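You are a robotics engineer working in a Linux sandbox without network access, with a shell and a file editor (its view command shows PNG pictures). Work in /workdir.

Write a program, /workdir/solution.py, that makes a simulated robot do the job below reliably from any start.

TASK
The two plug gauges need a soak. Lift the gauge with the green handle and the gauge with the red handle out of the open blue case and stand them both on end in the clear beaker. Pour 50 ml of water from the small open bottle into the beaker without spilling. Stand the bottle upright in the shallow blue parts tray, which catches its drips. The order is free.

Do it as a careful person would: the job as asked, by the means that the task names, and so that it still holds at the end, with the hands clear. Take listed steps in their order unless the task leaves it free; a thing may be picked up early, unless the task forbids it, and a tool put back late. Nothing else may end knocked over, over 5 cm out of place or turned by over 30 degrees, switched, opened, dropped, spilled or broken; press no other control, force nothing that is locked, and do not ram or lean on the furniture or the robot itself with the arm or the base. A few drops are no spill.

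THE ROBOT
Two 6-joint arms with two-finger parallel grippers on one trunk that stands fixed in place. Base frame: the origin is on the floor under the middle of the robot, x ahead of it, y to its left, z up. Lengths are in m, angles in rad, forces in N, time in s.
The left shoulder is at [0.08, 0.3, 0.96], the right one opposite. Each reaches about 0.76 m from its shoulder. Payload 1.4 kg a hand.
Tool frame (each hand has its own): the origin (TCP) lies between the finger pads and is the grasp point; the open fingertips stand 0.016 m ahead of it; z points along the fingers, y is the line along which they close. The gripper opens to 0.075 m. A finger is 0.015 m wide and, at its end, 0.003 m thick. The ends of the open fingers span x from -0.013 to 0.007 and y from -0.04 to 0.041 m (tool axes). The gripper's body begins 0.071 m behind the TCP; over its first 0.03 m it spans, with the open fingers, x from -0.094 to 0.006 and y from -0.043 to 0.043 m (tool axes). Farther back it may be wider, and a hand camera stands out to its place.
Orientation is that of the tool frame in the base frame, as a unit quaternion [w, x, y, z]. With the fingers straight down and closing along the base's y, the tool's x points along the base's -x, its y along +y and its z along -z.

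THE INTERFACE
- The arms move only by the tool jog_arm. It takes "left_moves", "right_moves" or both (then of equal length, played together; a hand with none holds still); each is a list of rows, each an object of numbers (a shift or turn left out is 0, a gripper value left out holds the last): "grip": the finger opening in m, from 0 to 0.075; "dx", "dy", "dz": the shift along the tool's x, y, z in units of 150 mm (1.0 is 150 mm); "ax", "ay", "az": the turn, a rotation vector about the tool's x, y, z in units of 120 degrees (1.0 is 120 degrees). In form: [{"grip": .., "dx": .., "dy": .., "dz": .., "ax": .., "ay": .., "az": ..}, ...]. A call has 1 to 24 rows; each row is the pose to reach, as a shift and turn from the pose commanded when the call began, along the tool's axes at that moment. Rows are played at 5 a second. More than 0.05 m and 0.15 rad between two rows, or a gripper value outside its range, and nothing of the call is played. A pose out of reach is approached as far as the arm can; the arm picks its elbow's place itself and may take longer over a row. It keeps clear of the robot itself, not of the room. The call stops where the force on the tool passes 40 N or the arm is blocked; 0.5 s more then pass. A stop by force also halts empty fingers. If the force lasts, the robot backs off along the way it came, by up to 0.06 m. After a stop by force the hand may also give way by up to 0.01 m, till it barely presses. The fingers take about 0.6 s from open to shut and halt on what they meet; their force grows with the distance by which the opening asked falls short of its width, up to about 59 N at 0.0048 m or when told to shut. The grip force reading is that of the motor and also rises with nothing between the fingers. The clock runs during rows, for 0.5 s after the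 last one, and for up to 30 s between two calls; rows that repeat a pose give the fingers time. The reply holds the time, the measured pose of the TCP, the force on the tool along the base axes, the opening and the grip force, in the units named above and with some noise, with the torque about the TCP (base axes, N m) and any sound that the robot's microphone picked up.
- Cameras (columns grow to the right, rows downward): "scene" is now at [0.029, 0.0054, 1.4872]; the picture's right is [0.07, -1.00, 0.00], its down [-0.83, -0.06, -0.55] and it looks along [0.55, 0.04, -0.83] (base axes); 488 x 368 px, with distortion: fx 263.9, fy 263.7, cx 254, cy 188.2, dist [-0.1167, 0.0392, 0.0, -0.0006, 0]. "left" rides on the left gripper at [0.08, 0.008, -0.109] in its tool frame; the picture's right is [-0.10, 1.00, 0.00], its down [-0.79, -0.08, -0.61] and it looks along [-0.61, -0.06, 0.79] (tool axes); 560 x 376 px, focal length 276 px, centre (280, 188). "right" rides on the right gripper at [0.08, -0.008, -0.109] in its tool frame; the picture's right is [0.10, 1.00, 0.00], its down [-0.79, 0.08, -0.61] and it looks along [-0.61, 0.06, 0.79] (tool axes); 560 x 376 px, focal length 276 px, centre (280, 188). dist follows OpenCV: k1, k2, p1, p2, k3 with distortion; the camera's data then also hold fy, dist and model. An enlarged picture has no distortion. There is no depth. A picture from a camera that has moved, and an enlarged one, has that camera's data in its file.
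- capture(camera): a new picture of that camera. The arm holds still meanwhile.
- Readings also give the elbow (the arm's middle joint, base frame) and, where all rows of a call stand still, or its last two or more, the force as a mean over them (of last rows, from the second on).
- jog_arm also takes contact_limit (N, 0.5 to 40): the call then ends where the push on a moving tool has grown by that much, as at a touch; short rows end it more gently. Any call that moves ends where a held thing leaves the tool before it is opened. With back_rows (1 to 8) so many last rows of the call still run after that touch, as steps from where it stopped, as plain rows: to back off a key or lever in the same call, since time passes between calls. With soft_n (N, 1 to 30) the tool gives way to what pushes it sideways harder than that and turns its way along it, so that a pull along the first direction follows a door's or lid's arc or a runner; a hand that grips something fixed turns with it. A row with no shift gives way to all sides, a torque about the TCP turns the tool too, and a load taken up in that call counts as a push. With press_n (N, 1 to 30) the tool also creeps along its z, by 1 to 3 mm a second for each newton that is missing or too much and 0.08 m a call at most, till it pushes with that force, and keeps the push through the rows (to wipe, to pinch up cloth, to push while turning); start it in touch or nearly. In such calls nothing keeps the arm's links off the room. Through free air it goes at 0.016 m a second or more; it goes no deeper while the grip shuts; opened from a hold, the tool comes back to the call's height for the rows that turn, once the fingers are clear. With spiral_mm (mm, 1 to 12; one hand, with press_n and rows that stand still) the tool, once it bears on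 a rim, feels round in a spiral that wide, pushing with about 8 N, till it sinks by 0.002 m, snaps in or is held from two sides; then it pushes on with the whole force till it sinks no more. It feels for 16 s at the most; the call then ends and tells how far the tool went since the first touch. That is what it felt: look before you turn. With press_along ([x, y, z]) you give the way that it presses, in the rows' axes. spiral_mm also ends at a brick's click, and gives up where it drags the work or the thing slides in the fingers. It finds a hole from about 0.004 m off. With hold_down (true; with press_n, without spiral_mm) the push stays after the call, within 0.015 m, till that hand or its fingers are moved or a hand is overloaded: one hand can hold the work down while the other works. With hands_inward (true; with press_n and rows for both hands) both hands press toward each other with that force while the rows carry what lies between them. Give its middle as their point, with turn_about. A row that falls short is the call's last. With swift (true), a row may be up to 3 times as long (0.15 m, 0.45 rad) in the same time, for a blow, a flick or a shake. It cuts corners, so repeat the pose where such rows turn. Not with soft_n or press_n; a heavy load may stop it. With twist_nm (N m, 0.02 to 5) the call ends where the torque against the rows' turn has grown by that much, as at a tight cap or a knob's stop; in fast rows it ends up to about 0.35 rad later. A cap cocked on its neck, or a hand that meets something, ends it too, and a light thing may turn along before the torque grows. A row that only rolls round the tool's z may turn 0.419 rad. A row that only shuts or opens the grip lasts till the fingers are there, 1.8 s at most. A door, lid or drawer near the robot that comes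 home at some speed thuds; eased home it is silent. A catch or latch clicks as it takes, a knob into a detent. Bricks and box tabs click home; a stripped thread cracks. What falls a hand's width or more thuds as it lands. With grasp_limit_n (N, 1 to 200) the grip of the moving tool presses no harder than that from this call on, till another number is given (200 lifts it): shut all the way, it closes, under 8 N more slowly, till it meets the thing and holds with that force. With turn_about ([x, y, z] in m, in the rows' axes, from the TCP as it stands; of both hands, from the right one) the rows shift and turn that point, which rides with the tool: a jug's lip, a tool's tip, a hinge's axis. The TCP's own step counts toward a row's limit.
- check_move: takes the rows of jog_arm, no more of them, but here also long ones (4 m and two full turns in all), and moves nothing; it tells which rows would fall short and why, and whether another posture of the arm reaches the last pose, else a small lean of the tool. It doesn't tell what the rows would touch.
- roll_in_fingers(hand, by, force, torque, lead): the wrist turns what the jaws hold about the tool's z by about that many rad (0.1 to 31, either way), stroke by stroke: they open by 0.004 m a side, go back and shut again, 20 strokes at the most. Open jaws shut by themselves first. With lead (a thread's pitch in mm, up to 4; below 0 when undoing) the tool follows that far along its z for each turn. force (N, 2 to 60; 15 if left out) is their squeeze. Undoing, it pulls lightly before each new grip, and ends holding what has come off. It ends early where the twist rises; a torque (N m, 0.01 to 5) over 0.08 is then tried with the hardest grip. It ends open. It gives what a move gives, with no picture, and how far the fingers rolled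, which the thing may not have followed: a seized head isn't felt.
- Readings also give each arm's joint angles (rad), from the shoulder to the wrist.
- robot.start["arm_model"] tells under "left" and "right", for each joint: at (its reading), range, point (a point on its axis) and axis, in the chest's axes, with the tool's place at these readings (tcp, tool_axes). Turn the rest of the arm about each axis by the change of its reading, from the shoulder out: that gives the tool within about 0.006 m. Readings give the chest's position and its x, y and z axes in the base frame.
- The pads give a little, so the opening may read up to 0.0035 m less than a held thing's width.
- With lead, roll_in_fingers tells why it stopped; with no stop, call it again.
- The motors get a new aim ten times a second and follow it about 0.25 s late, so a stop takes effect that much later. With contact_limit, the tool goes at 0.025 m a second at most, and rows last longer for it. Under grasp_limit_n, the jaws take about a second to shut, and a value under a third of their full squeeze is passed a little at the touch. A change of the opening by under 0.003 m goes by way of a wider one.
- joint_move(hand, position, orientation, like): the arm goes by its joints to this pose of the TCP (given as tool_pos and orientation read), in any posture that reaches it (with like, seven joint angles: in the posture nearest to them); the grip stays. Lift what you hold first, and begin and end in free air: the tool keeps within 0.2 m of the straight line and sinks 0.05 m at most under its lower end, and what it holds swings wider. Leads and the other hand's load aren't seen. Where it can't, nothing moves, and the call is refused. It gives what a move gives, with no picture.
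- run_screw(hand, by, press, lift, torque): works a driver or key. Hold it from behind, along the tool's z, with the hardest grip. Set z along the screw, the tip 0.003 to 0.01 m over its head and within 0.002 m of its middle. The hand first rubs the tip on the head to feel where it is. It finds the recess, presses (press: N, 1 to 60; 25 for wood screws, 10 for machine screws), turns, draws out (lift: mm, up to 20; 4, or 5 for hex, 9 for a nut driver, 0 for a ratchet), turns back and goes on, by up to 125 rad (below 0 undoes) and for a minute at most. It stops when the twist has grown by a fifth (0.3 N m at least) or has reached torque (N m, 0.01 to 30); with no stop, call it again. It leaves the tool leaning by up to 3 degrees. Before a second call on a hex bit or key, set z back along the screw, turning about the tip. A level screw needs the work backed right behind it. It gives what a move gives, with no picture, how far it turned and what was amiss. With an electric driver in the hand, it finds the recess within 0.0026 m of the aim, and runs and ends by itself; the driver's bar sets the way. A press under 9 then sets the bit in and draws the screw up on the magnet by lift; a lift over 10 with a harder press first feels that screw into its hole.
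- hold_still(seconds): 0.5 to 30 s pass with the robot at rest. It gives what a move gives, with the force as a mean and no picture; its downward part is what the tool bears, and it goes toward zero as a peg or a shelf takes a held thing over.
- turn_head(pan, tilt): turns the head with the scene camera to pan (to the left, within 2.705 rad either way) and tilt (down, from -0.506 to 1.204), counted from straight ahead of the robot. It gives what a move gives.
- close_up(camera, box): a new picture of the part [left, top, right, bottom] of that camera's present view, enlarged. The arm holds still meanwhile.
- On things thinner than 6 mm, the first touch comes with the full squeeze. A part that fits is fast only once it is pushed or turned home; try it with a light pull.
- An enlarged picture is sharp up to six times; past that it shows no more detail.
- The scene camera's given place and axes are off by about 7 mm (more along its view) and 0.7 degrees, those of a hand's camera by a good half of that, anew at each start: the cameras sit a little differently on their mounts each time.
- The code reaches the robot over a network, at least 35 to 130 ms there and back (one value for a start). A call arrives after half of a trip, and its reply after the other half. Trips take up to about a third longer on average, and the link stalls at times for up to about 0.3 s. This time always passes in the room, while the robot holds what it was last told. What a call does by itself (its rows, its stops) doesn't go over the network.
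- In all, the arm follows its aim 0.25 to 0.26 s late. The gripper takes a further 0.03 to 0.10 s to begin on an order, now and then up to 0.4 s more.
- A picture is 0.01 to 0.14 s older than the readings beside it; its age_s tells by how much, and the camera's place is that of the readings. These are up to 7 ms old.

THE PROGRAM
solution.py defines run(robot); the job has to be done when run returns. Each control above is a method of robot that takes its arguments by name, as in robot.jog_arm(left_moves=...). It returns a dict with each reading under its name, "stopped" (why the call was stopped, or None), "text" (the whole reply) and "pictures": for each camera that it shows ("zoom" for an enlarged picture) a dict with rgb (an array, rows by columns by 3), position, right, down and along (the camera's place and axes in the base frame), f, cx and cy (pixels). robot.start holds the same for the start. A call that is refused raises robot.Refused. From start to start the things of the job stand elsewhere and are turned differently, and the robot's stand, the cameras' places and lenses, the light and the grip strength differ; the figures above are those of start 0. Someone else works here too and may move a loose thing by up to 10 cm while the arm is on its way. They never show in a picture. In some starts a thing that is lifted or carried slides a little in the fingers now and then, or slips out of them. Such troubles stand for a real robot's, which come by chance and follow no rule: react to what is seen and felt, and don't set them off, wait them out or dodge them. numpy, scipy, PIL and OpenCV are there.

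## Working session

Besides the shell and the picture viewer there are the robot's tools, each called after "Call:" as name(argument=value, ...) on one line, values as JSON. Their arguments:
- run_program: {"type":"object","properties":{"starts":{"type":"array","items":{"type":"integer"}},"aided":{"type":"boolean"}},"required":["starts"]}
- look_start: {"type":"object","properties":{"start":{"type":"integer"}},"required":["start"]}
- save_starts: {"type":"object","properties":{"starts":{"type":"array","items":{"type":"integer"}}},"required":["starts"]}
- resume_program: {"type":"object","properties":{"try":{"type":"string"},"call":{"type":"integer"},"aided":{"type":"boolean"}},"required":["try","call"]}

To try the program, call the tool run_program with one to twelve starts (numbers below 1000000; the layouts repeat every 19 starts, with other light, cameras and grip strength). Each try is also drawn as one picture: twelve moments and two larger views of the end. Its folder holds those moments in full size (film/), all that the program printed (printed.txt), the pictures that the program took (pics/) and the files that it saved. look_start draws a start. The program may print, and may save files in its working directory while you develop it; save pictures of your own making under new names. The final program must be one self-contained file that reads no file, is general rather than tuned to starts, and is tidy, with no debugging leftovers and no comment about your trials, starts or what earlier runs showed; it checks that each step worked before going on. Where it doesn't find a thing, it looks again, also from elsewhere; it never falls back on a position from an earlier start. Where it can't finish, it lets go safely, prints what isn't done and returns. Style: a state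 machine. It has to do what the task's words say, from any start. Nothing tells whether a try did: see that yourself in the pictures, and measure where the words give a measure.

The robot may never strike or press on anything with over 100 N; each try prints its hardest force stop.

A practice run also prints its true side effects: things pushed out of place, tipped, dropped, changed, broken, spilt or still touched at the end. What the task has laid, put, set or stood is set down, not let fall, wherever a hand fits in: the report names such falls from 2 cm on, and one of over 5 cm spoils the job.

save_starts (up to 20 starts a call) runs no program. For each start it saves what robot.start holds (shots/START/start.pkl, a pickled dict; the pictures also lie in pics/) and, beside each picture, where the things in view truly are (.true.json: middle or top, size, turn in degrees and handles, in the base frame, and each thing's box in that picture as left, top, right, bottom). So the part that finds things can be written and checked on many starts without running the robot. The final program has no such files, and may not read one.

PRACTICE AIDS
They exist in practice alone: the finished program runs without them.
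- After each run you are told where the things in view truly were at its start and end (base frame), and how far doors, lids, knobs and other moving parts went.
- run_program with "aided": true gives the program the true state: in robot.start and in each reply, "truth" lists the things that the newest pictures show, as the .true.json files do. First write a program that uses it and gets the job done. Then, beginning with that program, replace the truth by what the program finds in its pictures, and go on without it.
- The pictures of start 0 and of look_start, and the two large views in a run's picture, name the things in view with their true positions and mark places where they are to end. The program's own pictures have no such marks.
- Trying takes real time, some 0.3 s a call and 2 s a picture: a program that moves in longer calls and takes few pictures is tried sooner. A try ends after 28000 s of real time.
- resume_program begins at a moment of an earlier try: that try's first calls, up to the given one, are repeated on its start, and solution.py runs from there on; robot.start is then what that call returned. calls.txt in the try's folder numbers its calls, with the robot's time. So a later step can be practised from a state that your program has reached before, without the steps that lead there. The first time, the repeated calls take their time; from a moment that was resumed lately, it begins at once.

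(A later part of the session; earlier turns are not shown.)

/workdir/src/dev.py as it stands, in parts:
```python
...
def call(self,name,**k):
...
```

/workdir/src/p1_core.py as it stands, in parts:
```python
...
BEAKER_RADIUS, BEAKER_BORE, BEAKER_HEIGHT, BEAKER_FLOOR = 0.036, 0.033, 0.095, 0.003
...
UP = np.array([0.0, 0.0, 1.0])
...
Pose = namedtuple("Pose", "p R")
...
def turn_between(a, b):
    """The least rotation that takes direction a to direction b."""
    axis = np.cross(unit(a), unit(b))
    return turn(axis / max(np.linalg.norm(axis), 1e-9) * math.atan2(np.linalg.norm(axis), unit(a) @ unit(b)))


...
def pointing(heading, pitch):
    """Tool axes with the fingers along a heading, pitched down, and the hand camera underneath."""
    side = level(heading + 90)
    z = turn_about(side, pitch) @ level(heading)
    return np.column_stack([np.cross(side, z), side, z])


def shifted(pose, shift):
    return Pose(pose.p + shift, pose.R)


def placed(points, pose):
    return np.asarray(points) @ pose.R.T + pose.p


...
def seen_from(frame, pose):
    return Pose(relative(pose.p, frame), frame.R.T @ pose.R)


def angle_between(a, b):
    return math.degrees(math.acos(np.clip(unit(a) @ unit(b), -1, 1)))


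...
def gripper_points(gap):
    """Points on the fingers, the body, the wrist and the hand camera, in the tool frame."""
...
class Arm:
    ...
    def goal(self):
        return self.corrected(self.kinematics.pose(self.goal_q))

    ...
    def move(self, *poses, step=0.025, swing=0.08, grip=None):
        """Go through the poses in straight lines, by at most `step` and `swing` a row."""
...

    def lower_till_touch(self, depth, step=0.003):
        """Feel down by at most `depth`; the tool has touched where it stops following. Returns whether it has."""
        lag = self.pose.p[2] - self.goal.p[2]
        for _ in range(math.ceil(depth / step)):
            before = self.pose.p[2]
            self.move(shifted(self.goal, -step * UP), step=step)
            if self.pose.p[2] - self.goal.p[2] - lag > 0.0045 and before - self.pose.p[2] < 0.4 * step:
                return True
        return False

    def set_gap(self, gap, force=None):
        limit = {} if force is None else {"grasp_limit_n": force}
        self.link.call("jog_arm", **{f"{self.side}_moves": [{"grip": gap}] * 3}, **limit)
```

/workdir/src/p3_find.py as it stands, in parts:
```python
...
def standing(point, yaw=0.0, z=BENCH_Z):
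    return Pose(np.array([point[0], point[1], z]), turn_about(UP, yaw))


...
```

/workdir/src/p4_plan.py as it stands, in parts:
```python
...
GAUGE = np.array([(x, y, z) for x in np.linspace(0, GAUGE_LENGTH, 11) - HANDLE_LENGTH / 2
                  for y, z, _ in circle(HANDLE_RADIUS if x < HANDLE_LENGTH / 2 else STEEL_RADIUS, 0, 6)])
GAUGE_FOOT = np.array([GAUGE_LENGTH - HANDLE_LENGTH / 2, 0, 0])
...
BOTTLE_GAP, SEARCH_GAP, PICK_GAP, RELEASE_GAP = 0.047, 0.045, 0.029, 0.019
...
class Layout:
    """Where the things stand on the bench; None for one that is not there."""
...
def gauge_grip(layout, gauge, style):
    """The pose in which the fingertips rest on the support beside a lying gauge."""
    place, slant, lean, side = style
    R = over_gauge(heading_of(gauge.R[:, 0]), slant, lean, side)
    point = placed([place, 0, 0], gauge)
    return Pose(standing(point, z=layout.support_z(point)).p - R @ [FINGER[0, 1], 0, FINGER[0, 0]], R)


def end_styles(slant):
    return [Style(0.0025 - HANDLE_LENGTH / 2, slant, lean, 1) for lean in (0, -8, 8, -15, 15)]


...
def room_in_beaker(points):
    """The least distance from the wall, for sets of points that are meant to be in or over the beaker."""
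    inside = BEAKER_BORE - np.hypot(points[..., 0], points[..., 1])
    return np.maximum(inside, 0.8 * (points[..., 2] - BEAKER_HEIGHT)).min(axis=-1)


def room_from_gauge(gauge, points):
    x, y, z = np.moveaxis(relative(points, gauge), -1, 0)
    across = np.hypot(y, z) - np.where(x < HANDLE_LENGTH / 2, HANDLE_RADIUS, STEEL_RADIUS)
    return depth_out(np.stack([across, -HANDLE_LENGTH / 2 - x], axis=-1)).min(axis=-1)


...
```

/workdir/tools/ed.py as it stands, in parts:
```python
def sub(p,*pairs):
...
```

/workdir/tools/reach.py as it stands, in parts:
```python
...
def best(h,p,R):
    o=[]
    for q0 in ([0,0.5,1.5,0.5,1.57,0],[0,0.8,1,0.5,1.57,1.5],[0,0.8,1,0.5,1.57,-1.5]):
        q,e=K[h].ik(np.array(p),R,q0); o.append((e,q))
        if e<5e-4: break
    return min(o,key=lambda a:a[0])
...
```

Call:
run_program(starts=[1,4], aided=true)

```text
start 1: the program ran to its end; ended at 189 s after 142 calls; force stops 0; side effects: none; picture: runs/020_start1/film.png
truly, at the start (base frame, m): green plug gauge middle [0.541, -0.15, 0.89], turned 180.0 degrees; sample beaker middle [0.46, 0.067, 0.927], turned -81.0 degrees; red plug gauge middle [0.491, -0.15, 0.89], turned 180.0 degrees; small water bottle middle [0.579, 0.091, 0.95], turned -14.0 degrees; parts tray top [0.43, 0.208, 0.884], turned 173.0 degrees; blue parts tray middle [0.43, 0.208, 0.889], turned 173.0 degrees; water bottle cap middle [0.45, 0.45, 0.887], turned -180.0 degrees; gauge case catch middle [0.449, -0.128, 0.905], slid to 0.022 (shut 0.0, open 0.022); blue gauge case middle [0.519, -0.15, 0.894], turned -180.0 degrees; gauge case lid middle [0.606, -0.151, 0.971], turned to 105.0 degrees (shut 0.0, open 105.0); belt speed dial middle [0.545, 0.59, 0.946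], turned to 0.0 degrees (shut -90.0, open 90.0)
truly, at the end (base frame, m): green plug gauge middle [0.541, -0.15, 0.89], turned 180.0 degrees; sample beaker middle [0.46, 0.067, 0.927], turned -81.0 degrees; red plug gauge middle [0.491, -0.15, 0.89], turned 180.0 degrees; small water bottle middle [0.579, 0.091, 0.95], turned -14.0 degrees; parts tray top [0.43, 0.208, 0.884], turned 173.0 degrees; blue parts tray middle [0.43, 0.208, 0.889], turned 173.0 degrees; water bottle cap middle [0.45, 0.45, 0.887], turned -180.0 degrees; gauge case lid middle [0.606, -0.151, 0.971], turned to 105.0 degrees (shut 0.0, open 105.0); gauge case catch middle [0.449, -0.128, 0.905], slid to 0.022 (shut 0.0, open 0.022); blue gauge case middle [0.519, -0.15, 0.894], turned -180.0 degrees; belt emergency stop middle [0.455, 0.59, 0.961], slid to 0.0 (shut 0.0, open 0.008); belt speed dial middle [0.545, 0.59, 0.946], turned to 0.0 degrees (shut -90.0, open 90.0)
truly, parts that move: gauge case catch slides from 0 (shut) to 22 (open) mm: 22 at the start, 22 to 22 on the way, 22 at the end; gauge case lid turns from 0 (shut) to 105 (open) degrees: 105 at the start, 105 to 105 on the way, 105 at the end; belt speed dial turns from -90 (shut) to 90 (open) degrees: 0 at the start, 0 to 0 on the way, 0 at the end; belt emergency stop slides from 0 (shut) to 8 (open) mm: 0 at the start, 0 to 0 on the way, 0 at the end
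Setback in 'look round': a pose is out of the right arm's reach

start 4: the program ran to its end; ended at 375 s after 290 calls; force stops 0; side effects: none; picture: runs/020_start4/film.png
truly, at the start (base frame, m): green plug gauge middle [0.591, -0.2, 0.89], turned 180.0 degrees; sample beaker middle [0.61, 0.029, 0.927], turned -43.0 degrees; red plug gauge middle [0.541, -0.2, 0.89], turned 180.0 degrees; small water bottle middle [0.615, 0.133, 0.95], turned -118.0 degrees; parts tray top [0.461, 0.14, 0.884], turned 84.0 degrees; blue parts tray middle [0.461, 0.14, 0.889], turned 84.0 degrees; gauge case catch middle [0.499, -0.178, 0.905], slid to 0.022 (shut 0.0, open 0.022); blue gauge case middle [0.569, -0.2, 0.894], turned -180.0 degrees; belt emergency stop middle [0.505, 0.54, 0.961], slid to 0.0 (shut 0.0, open 0.008); gauge case lid middle [0.656, -0.201, 0.971], turned to 105.0 degrees (shut 0.0, open 105.0); belt speed dial middle [0.595, 0.54, 0.946], turned to 0.0 degrees (shut -90.0, open 90.0); right lane switch middle [0.595, 0.635, 0.943], turned to 0.0 degrees (shut -45.0, open 45.0)
truly, at the end (base frame, m): green plug gauge middle [0.591, -0.2, 0.89], turned 180.0 degrees; sample beaker middle [0.61, 0.029, 0.927], turned -43.0 degrees; red plug gauge middle [0.541, -0.2, 0.89], turned 180.0 degrees; small water bottle middle [0.615, 0.133, 0.95], turned -118.0 degrees; parts tray top [0.461, 0.14, 0.884], turned 84.0 degrees; gauge case catch middle [0.499, -0.178, 0.905], slid to 0.022 (shut 0.0, open 0.022); water bottle cap middle [0.5, 0.4, 0.887], turned -180.0 degrees; blue parts tray middle [0.461, 0.14, 0.889], turned 84.0 degrees; gauge case lid middle [0.656, -0.201, 0.971], turned to 105.0 degrees (shut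 0.0, open 105.0); blue gauge case middle [0.569, -0.2, 0.894], turned -180.0 degrees; belt emergency stop middle [0.505, 0.54, 0.961], slid to 0.0 (shut 0.0, open 0.008); belt speed dial middle [0.595, 0.54, 0.946], turned to 0.0 degrees (shut -90.0, open 90.0); right lane switch middle [0.595, 0.635, 0.943], turned to 0.0 degrees (shut -45.0, open 45.0)
truly, parts that move: gauge case catch slides from 0 (shut) to 22 (open) mm: 22 at the start, 22 to 22 on the way, 22 at the end; belt emergency stop slides from 0 (shut) to 8 (open) mm: 0 at the start, 0 to 0 on the way, 0 at the end; gauge case lid turns from 0 (shut) to 105 (open) degrees: 105 at the start, 105 to 105 on the way, 105 at the end; belt speed dial turns from -90 (shut) to 90 (open) degrees: 0 at the start, 0 to 0 on the way, 0 at the end; right lane switch turns from -45 (shut) to 45 (open) degrees: 0 at the start, 0 to 0 on the way, 0 at the end
```

```bash
cd /workdir; cat runs/020_start1/log.txt runs/020_start4/log.txt | grep -v set_gap | cut -c1-170
```

```text
[0 6s] posture [ 0.5562  0.7119  0.5306  0.8985  1.3769 -0.1231]
[0 77s] settle mean [ 0.1  0.  -3.1] sd [1.1 1.3 2.5] z [-5.1 -0.5  2.1 -5.3 -5.8 -3.7 -1.6 -3.5 -4.4]
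[0 77s]   release tiny shift [ 0.9 -0.5  1.6] grip only [0.  0.  0.2] zero x8 [-0.3  0.   0.1] 0.0138
[0 132s] offset mean [ 0.3 -0.1 -0.9] sd [0.9 0.3 2. ] z [-0.9 -2.5 -5.2  1.4 -0.9  0.4  0.2 -2.4  1.6]
[0 132s]   release tiny shift [0.3 1.7 1.1] grip only [-0.2 -1.1 -0.4] zero x8 [-0.1 -0.2 -0.1] 0.014
[0 6s] posture [ 0.5565  0.7095  0.536   0.8957  1.377  -0.1229]
[0 77s] settle mean [-0.1  0.8 -1.2] sd [0.8 1.  2.2] z [-1.6 -3.6 -0.5 -3.9  0.5  3.3 -0.4 -1.4 -3.5]
[0 77s]   release tiny shift [3.  3.9 0.3] grip only [ 0.  -0.1  0.1] zero x8 [ 0.  -0.2 -0.1] 0.0139
[0 130s] offset mean [-0.2  0.1 -0.3] sd [0.4 0.3 0.6] z [ 0.6  0.  -0.2 -1.5 -0.1 -1.  -0.7  0.1 -0.2]
[0 130s]   release tiny shift [ 0.   0.1 -0.1] grip only [ 0.1 -0.1 -0.5] zero x8 [-0.1 -0.1 -0.3] 0.0137
[0 189s] offset2 mean [0.  0.1 0.4] sd [0.2 0.4 0.6] z [ 0.1  1.  -0.   1.  -0.4  1.5  0.4  0.4 -0.4]
[0 189s]   release tiny shift [ 0.1  0.8 -0.2] grip only [ 0.3 -0.3  0.3] zero x8 [ 0.  -0.1 -0.1] 0.0137
[0 191s] posture [ 0.4603  0.3625  1.2108  0.5804  1.2964 -0.1768]
[0 262s] settle mean [-0.1 -0.  -0.1] sd [0.3 1.2 1.8] z [-0.2 -0.5  3.8  0.3  0.4 -2.2 -2.4  1.6 -1.3]
[0 262s]   release tiny shift [ 0.6 -0.3  0.9] grip only [-0.3  0.  -0.3] zero x8 [ 0.  -0.1 -0.1] 0.0135
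[0 315s] offset mean [-0.2  0.2  0.2] sd [0.3 0.3 0.8] z [ 0.3  0.3  0.3  0.1 -0.   1.9 -0.7  0.8 -0.8]
[0 315s]   release tiny shift [-0.3  1.7  0.2] grip only [-0.4  0.  -1. ] zero x8 [ 0.   0.  -0.1] 0.0136
[0 375s] offset2 mean [-0.2 -0.2  0.7] sd [0.5 0.4 0.8] z [-0.6  1.3  1.4  1.   1.7  1.2 -0.6  1.1 -0.1]
[0 375s]   release tiny shift [-0.1  0.  -0.1] grip only [-0.3  0.   0. ] zero x8 [-0.1  0.  -0.1] 0.0137
```

```bash
cd /workdir; cat > /tmp/t61.py <<'E'
exec(open('/workdir/tools/lib.py').read())
body = gripper_points(RELEASE_GAP)
for slant in (16,22,28,34,40):
  for drop in (.009,.013,.016):
    G=standing((0,0),0,.887); held=seen_from(gauge_grip(Layout(),G,end_styles(slant)[0]),G)
    R=pointing(0,slant); assert angle_between(R@held.R[:,0],-UP)<.1
    inner = np.r_[body[(body[:, 2] > -0.04) & (body[:, 0] > -0.012)], placed(GAUGE, held)] - placed(GAUGE_FOOT, held)
    spots=np.array(list(itertools.product(np.arange(-.016,.0221,.002),np.arange(-.018,.0181,.002),[drop+BEAKER_FLOOR])))
    P=spots[:,None]+inner@R.T; r=room_in_beaker(P); best=[]
    for a in np.where((r>.002)&(spots[:,1]>=0))[0]:
        g=Pose(np.r_[spots[a,:2],BEAKER_FLOOR+GAUGE_FOOT[0]],turn_between([1,0,0],-UP))
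        ok=r>.002; r2=np.minimum(r[ok],room_from_gauge(g,P[ok])); b=np.argmax(r2); best.append((min(r[a],r2[b])+.1*(r[a]+r2[b]),r[a],r2[b],spots[a,:2],spots[ok][b,:2]))
    best.sort(key=lambda x:-x[0])
    print(slant,drop,'single %.1f'%(r.max()*1000),' | '.join(f'{x[1]*1000:.1f} {x[2]*1000:.1f} {np.round(x[3]*1000)} {np.round(x[4]*1000)}' for x in best[:3]))
E
python3 /tmp/t61.py
```

```text
16 0.009 single 0.0 
16 0.013 single 2.1 2.1 -2.2 [20.  2.] [20.  2.] | 2.1 -2.2 [18.  2.] [18.  2.]
16 0.016 single 4.3 2.4 2.4 [20.  2.] [ 4. -0.] | 2.3 1.9 [10.  6.] [16. -8.] | 2.2 1.9 [16.  8.] [10. -6.]
22 0.009 single 3.0 3.0 -2.3 [18.  2.] [18.  2.] | 2.4 -2.3 [20.  2.] [20.  2.]
22 0.013 single 4.8 2.4 2.6 [20.  2.] [ 4. -0.] | 2.5 1.9 [10.  6.] [16. -8.] | 2.9 1.7 [14.  8.] [16. -8.]
22 0.016 single 6.8 4.1 3.7 [18.  2.] [ 0. -0.] | 3.7 3.3 [6. 6.] [14. -8.] | 3.7 3.3 [14.  8.] [ 6. -6.]
28 0.009 single 5.2 2.4 2.7 [20.  2.] [ 4. -0.] | 3.3 1.4 [6. 2.] [20.  2.] | 4.1 0.7 [18.  2.] [ 4. -0.]
28 0.013 single 6.8 4.1 4.0 [18.  2.] [ 0. -0.] | 4.2 3.3 [4. 4.] [ 12. -10.] | 3.9 3.3 [6. 6.] [14. -8.]
28 0.016 single 8.8 5.8 5.1 [16.  2.] [-2.  2.] | 5.2 5.1 [-2.  2.] [16.  2.] | 7.5 4.7 [14.  2.] [-4. -0.]
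34 0.009 single 7.2 4.1 4.4 [18.  2.] [ 0. -0.] | 5.8 3.2 [16.  2.] [0. 2.] | 3.3 4.7 [0. 2.] [18. -0.]
34 0.013 single 9.4 5.8 5.3 [16.  2.] [-4. -0.] | 5.5 5.1 [-2.  2.] [16.  2.] | 7.5 4.7 [14.  2.] [-4. -0.]
34 0.016 single 10.0 9.1 5.7 [12.  2.] [-8. -0.] | 7.8 5.7 [12.  4.] [-8. -0.] | 7.5 5.7 [14.  2.] [-8. -0.]
40 0.009 single 9.6 7.5 4.7 [14.  2.] [-4. -0.] | 4.6 6.7 [-4.  2.] [16. -0.] | 5.8 4.7 [16.  2.] [-4. -0.]
40 0.013 single 10.4 5.8 5.9 [16.  2.] [-4. -0.] | 9.1 5.4 [12.  2.] [-8. -0.] | 7.8 5.4 [12.  4.] [-8. -0.]
40 0.016 single 11.9 7.8 6.7 [-4.  2.] [16. -0.] | 7.5 6.7 [14.  2.] [-6. -0.] | 6.4 7.0 [-6.  2.] [14.  2.]
```

```bash
cd /workdir; for k in 1 4 10 13 17 18; do echo == $k; grep -hE "lower_till|aim .*|plan_slant|== (lay|grip)_gauge|set_gap" runs/016_start$k/log.txt | grep -vE "left|0\.0[2-7]" | cut -c1-110 | head -16; grep -hE "lower_till" runs/016_start$k/log.txt | cut -c1-110; done 2>&1 | awk '!s[$0]++' | grep -E "==  ?[0-9]|lower_till|plan_slant"
```

```text
== 1
[11 20s] plan_slant 34
[13 47s] lower_till_touch True at [ 0.4867 -0.155   0.8969] pressing [ 2.6 -0.3  6.4]
[16 70s] lower_till_touch True at [ 0.3996 -0.2825  0.8938] pressing [3.6 1.4 6.8]
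[18 93s] lower_till_touch True at [ 0.3972 -0.3214  0.9008] pressing [-0.6  0.1  3. ]
[38 136s] plan_slant 34
[40 173s] lower_till_touch True at [ 0.538  -0.1424  0.8969] pressing [ 1.9  0.  12.5]
[43 195s] lower_till_touch True at [ 0.4014 -0.2955  0.8975] pressing [2.4 0.2 7.4]
[45 218s] lower_till_touch True at [ 0.3961 -0.3189  0.9009] pressing [-3.5  2.1  3.1]
== 4
[11 20s] plan_slant 22
[20 50s] plan_slant 22
[23 83s] lower_till_touch True at [ 0.5475 -0.2352  0.9021] pressing [ 2.1 -0.7  5.7]
[26 104s] lower_till_touch True at [ 0.4871 -0.3101  0.8977] pressing [3.4 0.6 7.6]
[27 126s] lower_till_touch True at [ 0.4741 -0.3561  0.8966] pressing [ 0.9 -0.1  6.6]
[47 170s] plan_slant 22
[50 202s] lower_till_touch True at [ 0.5866 -0.2037  0.9044] pressing [-0.5  1.6  5.5]
[53 224s] lower_till_touch True at [ 0.4847 -0.3129  0.8981] pressing [-0.   1.2 10.8]
[55 248s] lower_till_touch True at [ 0.4646 -0.35    0.8968] pressing [-2.8  2.4  6.8]
[66 290s] lower_till_touch True at [ 0.4587 -0.3738  0.898 ] pressing [2.5 0.6 5.2]
== 10
[14 53s] lower_till_touch True at [ 0.5459 -0.1323  0.907 ] pressing [0.7 0.2 7.6]
[17 75s] lower_till_touch True at [ 0.4587 -0.2814  0.8985] pressing [1.5 1.3 8.4]
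[18 96s] lower_till_touch True at [ 0.4637 -0.3305  0.8988] pressing [-1.3  0.4  9. ]
[38 142s] plan_slant 22
[41 181s] lower_till_touch True at [ 0.5918 -0.0849  0.9136] pressing [3.4 0.  9.5]
[44 198s] lower_till_touch True at [ 0.4601 -0.291   0.9043] pressing [ 0.6  0.7 -1.3]
[45 218s] lower_till_touch True at [ 0.4673 -0.3294  0.8993] pressing [-0.2 -0.5  6.5]
[54 255s] lower_till_touch True at [ 0.4671 -0.3282  0.8989] pressing [0.3 0.4 6.1]
== 13
[11 21s] plan_slant 16
[14 57s] lower_till_touch True at [ 0.4936 -0.1064  0.8995] pressing [0.1 0.3 5.7]
[17 78s] lower_till_touch True at [ 0.4369 -0.2504  0.901 ] pressing [ 0.3 -0.   4.7]
[18 101s] lower_till_touch True at [ 0.446  -0.2935  0.8941] pressing [0.6 0.4 3.9]
[38 148s] plan_slant 28
[41 182s] lower_till_touch True at [ 0.5414 -0.1055  0.902 ] pressing [-0.4 -0.4  5.4]
[44 202s] lower_till_touch True at [ 0.4349 -0.2502  0.9036] pressing [-1.6 -0.9  4.3]
[45 222s] lower_till_touch True at [ 0.443  -0.2973  0.894 ] pressing [-0.5  1.   4.4]
== 17
[11 21s] plan_slant 34
[14 47s] lower_till_touch True at [ 0.4914 -0.1551  0.8997] pressing [-0.5 -0.4  3.2]
[17 69s] lower_till_touch True at [ 0.4413 -0.2821  0.8968] pressing [-0.7  0.4  3.8]
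[18 90s] lower_till_touch True at [ 0.4307 -0.3311  0.8943] pressing [ 0.3 -0.1  5.3]
[38 134s] plan_slant 34
[41 173s] lower_till_touch True at [ 0.537  -0.136   0.9023] pressing [-1.9  1.6  5.9]
[44 195s] lower_till_touch True at [ 0.4382 -0.2974  0.8973] pressing [-1.3  1.   7.2]
[45 218s] lower_till_touch True at [ 0.4306 -0.3297  0.8939] pressing [-0.2 -0.2  7.9]
== 18
[13 50s] lower_till_touch True at [ 0.492  -0.1564  0.8978] pressing [ 2.8  1.4 10.3]
[16 73s] lower_till_touch True at [ 0.4266 -0.2821  0.8947] pressing [2.9 2.1 7.7]
[18 95s] lower_till_touch True at [ 0.4176 -0.3187  0.8979] pressing [1.2 0.3 5.9]
[38 139s] plan_slant 34
[40 170s] lower_till_touch True at [ 0.5416 -0.1432  0.897 ] pressing [1.7 0.4 9.6]
[43 191s] lower_till_touch True at [ 0.424  -0.2957  0.8958] pressing [2.  0.7 5.7]
[45 214s] lower_till_touch True at [ 0.4125 -0.3186  0.8979] pressing [0.7 0.4 5.9]
```

```bash
cd /workdir; cat tools/ed.py; cp -r src /tmp/src_before_upright; cat > /tmp/e1.py <<'E'
exec(open('/workdir/tools/ed.py').read())
sub('p1_core',
('''    def lower_till_touch(self''','''    def creep(self, *poses):
        """Go slowly through the poses; each leg makes up for the lag that the leg before it ended with."""
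        for pose in poses:
            self.move(shifted(pose, np.clip(self.goal.p - self.pose.p, -0.008, 0.008)), step=0.005)

    def lower_till_touch(self'''),
(('''    def set_gap(self''',''' * 3}, **limit)'''),'''    def set_gap(self, gap):
        self.link.call("jog_arm", **{f"{self.side}_moves": [{"grip": gap}]})

    def squeeze(self, force):
        self.link.call("jog_arm", **{f"{self.side}_moves": [{"grip": 0}] * 3}, grasp_limit_n=force)'''))
E
grep -n "" tools/ed.py | head -0
```

```text
def sub(p,*pairs):
    p='/workdir/src/'+p+'.py'; s=open(p).read()
    for a,b in pairs:
        if isinstance(a,tuple):
            i=s.index(a[0]); j=s.index(a[1],i) if a[1] else len(s); s=s[:i]+b+s[j:]
        else:
            assert a in s,a; s=s.replace(a,b)
    open(p,'w').write(s)
```

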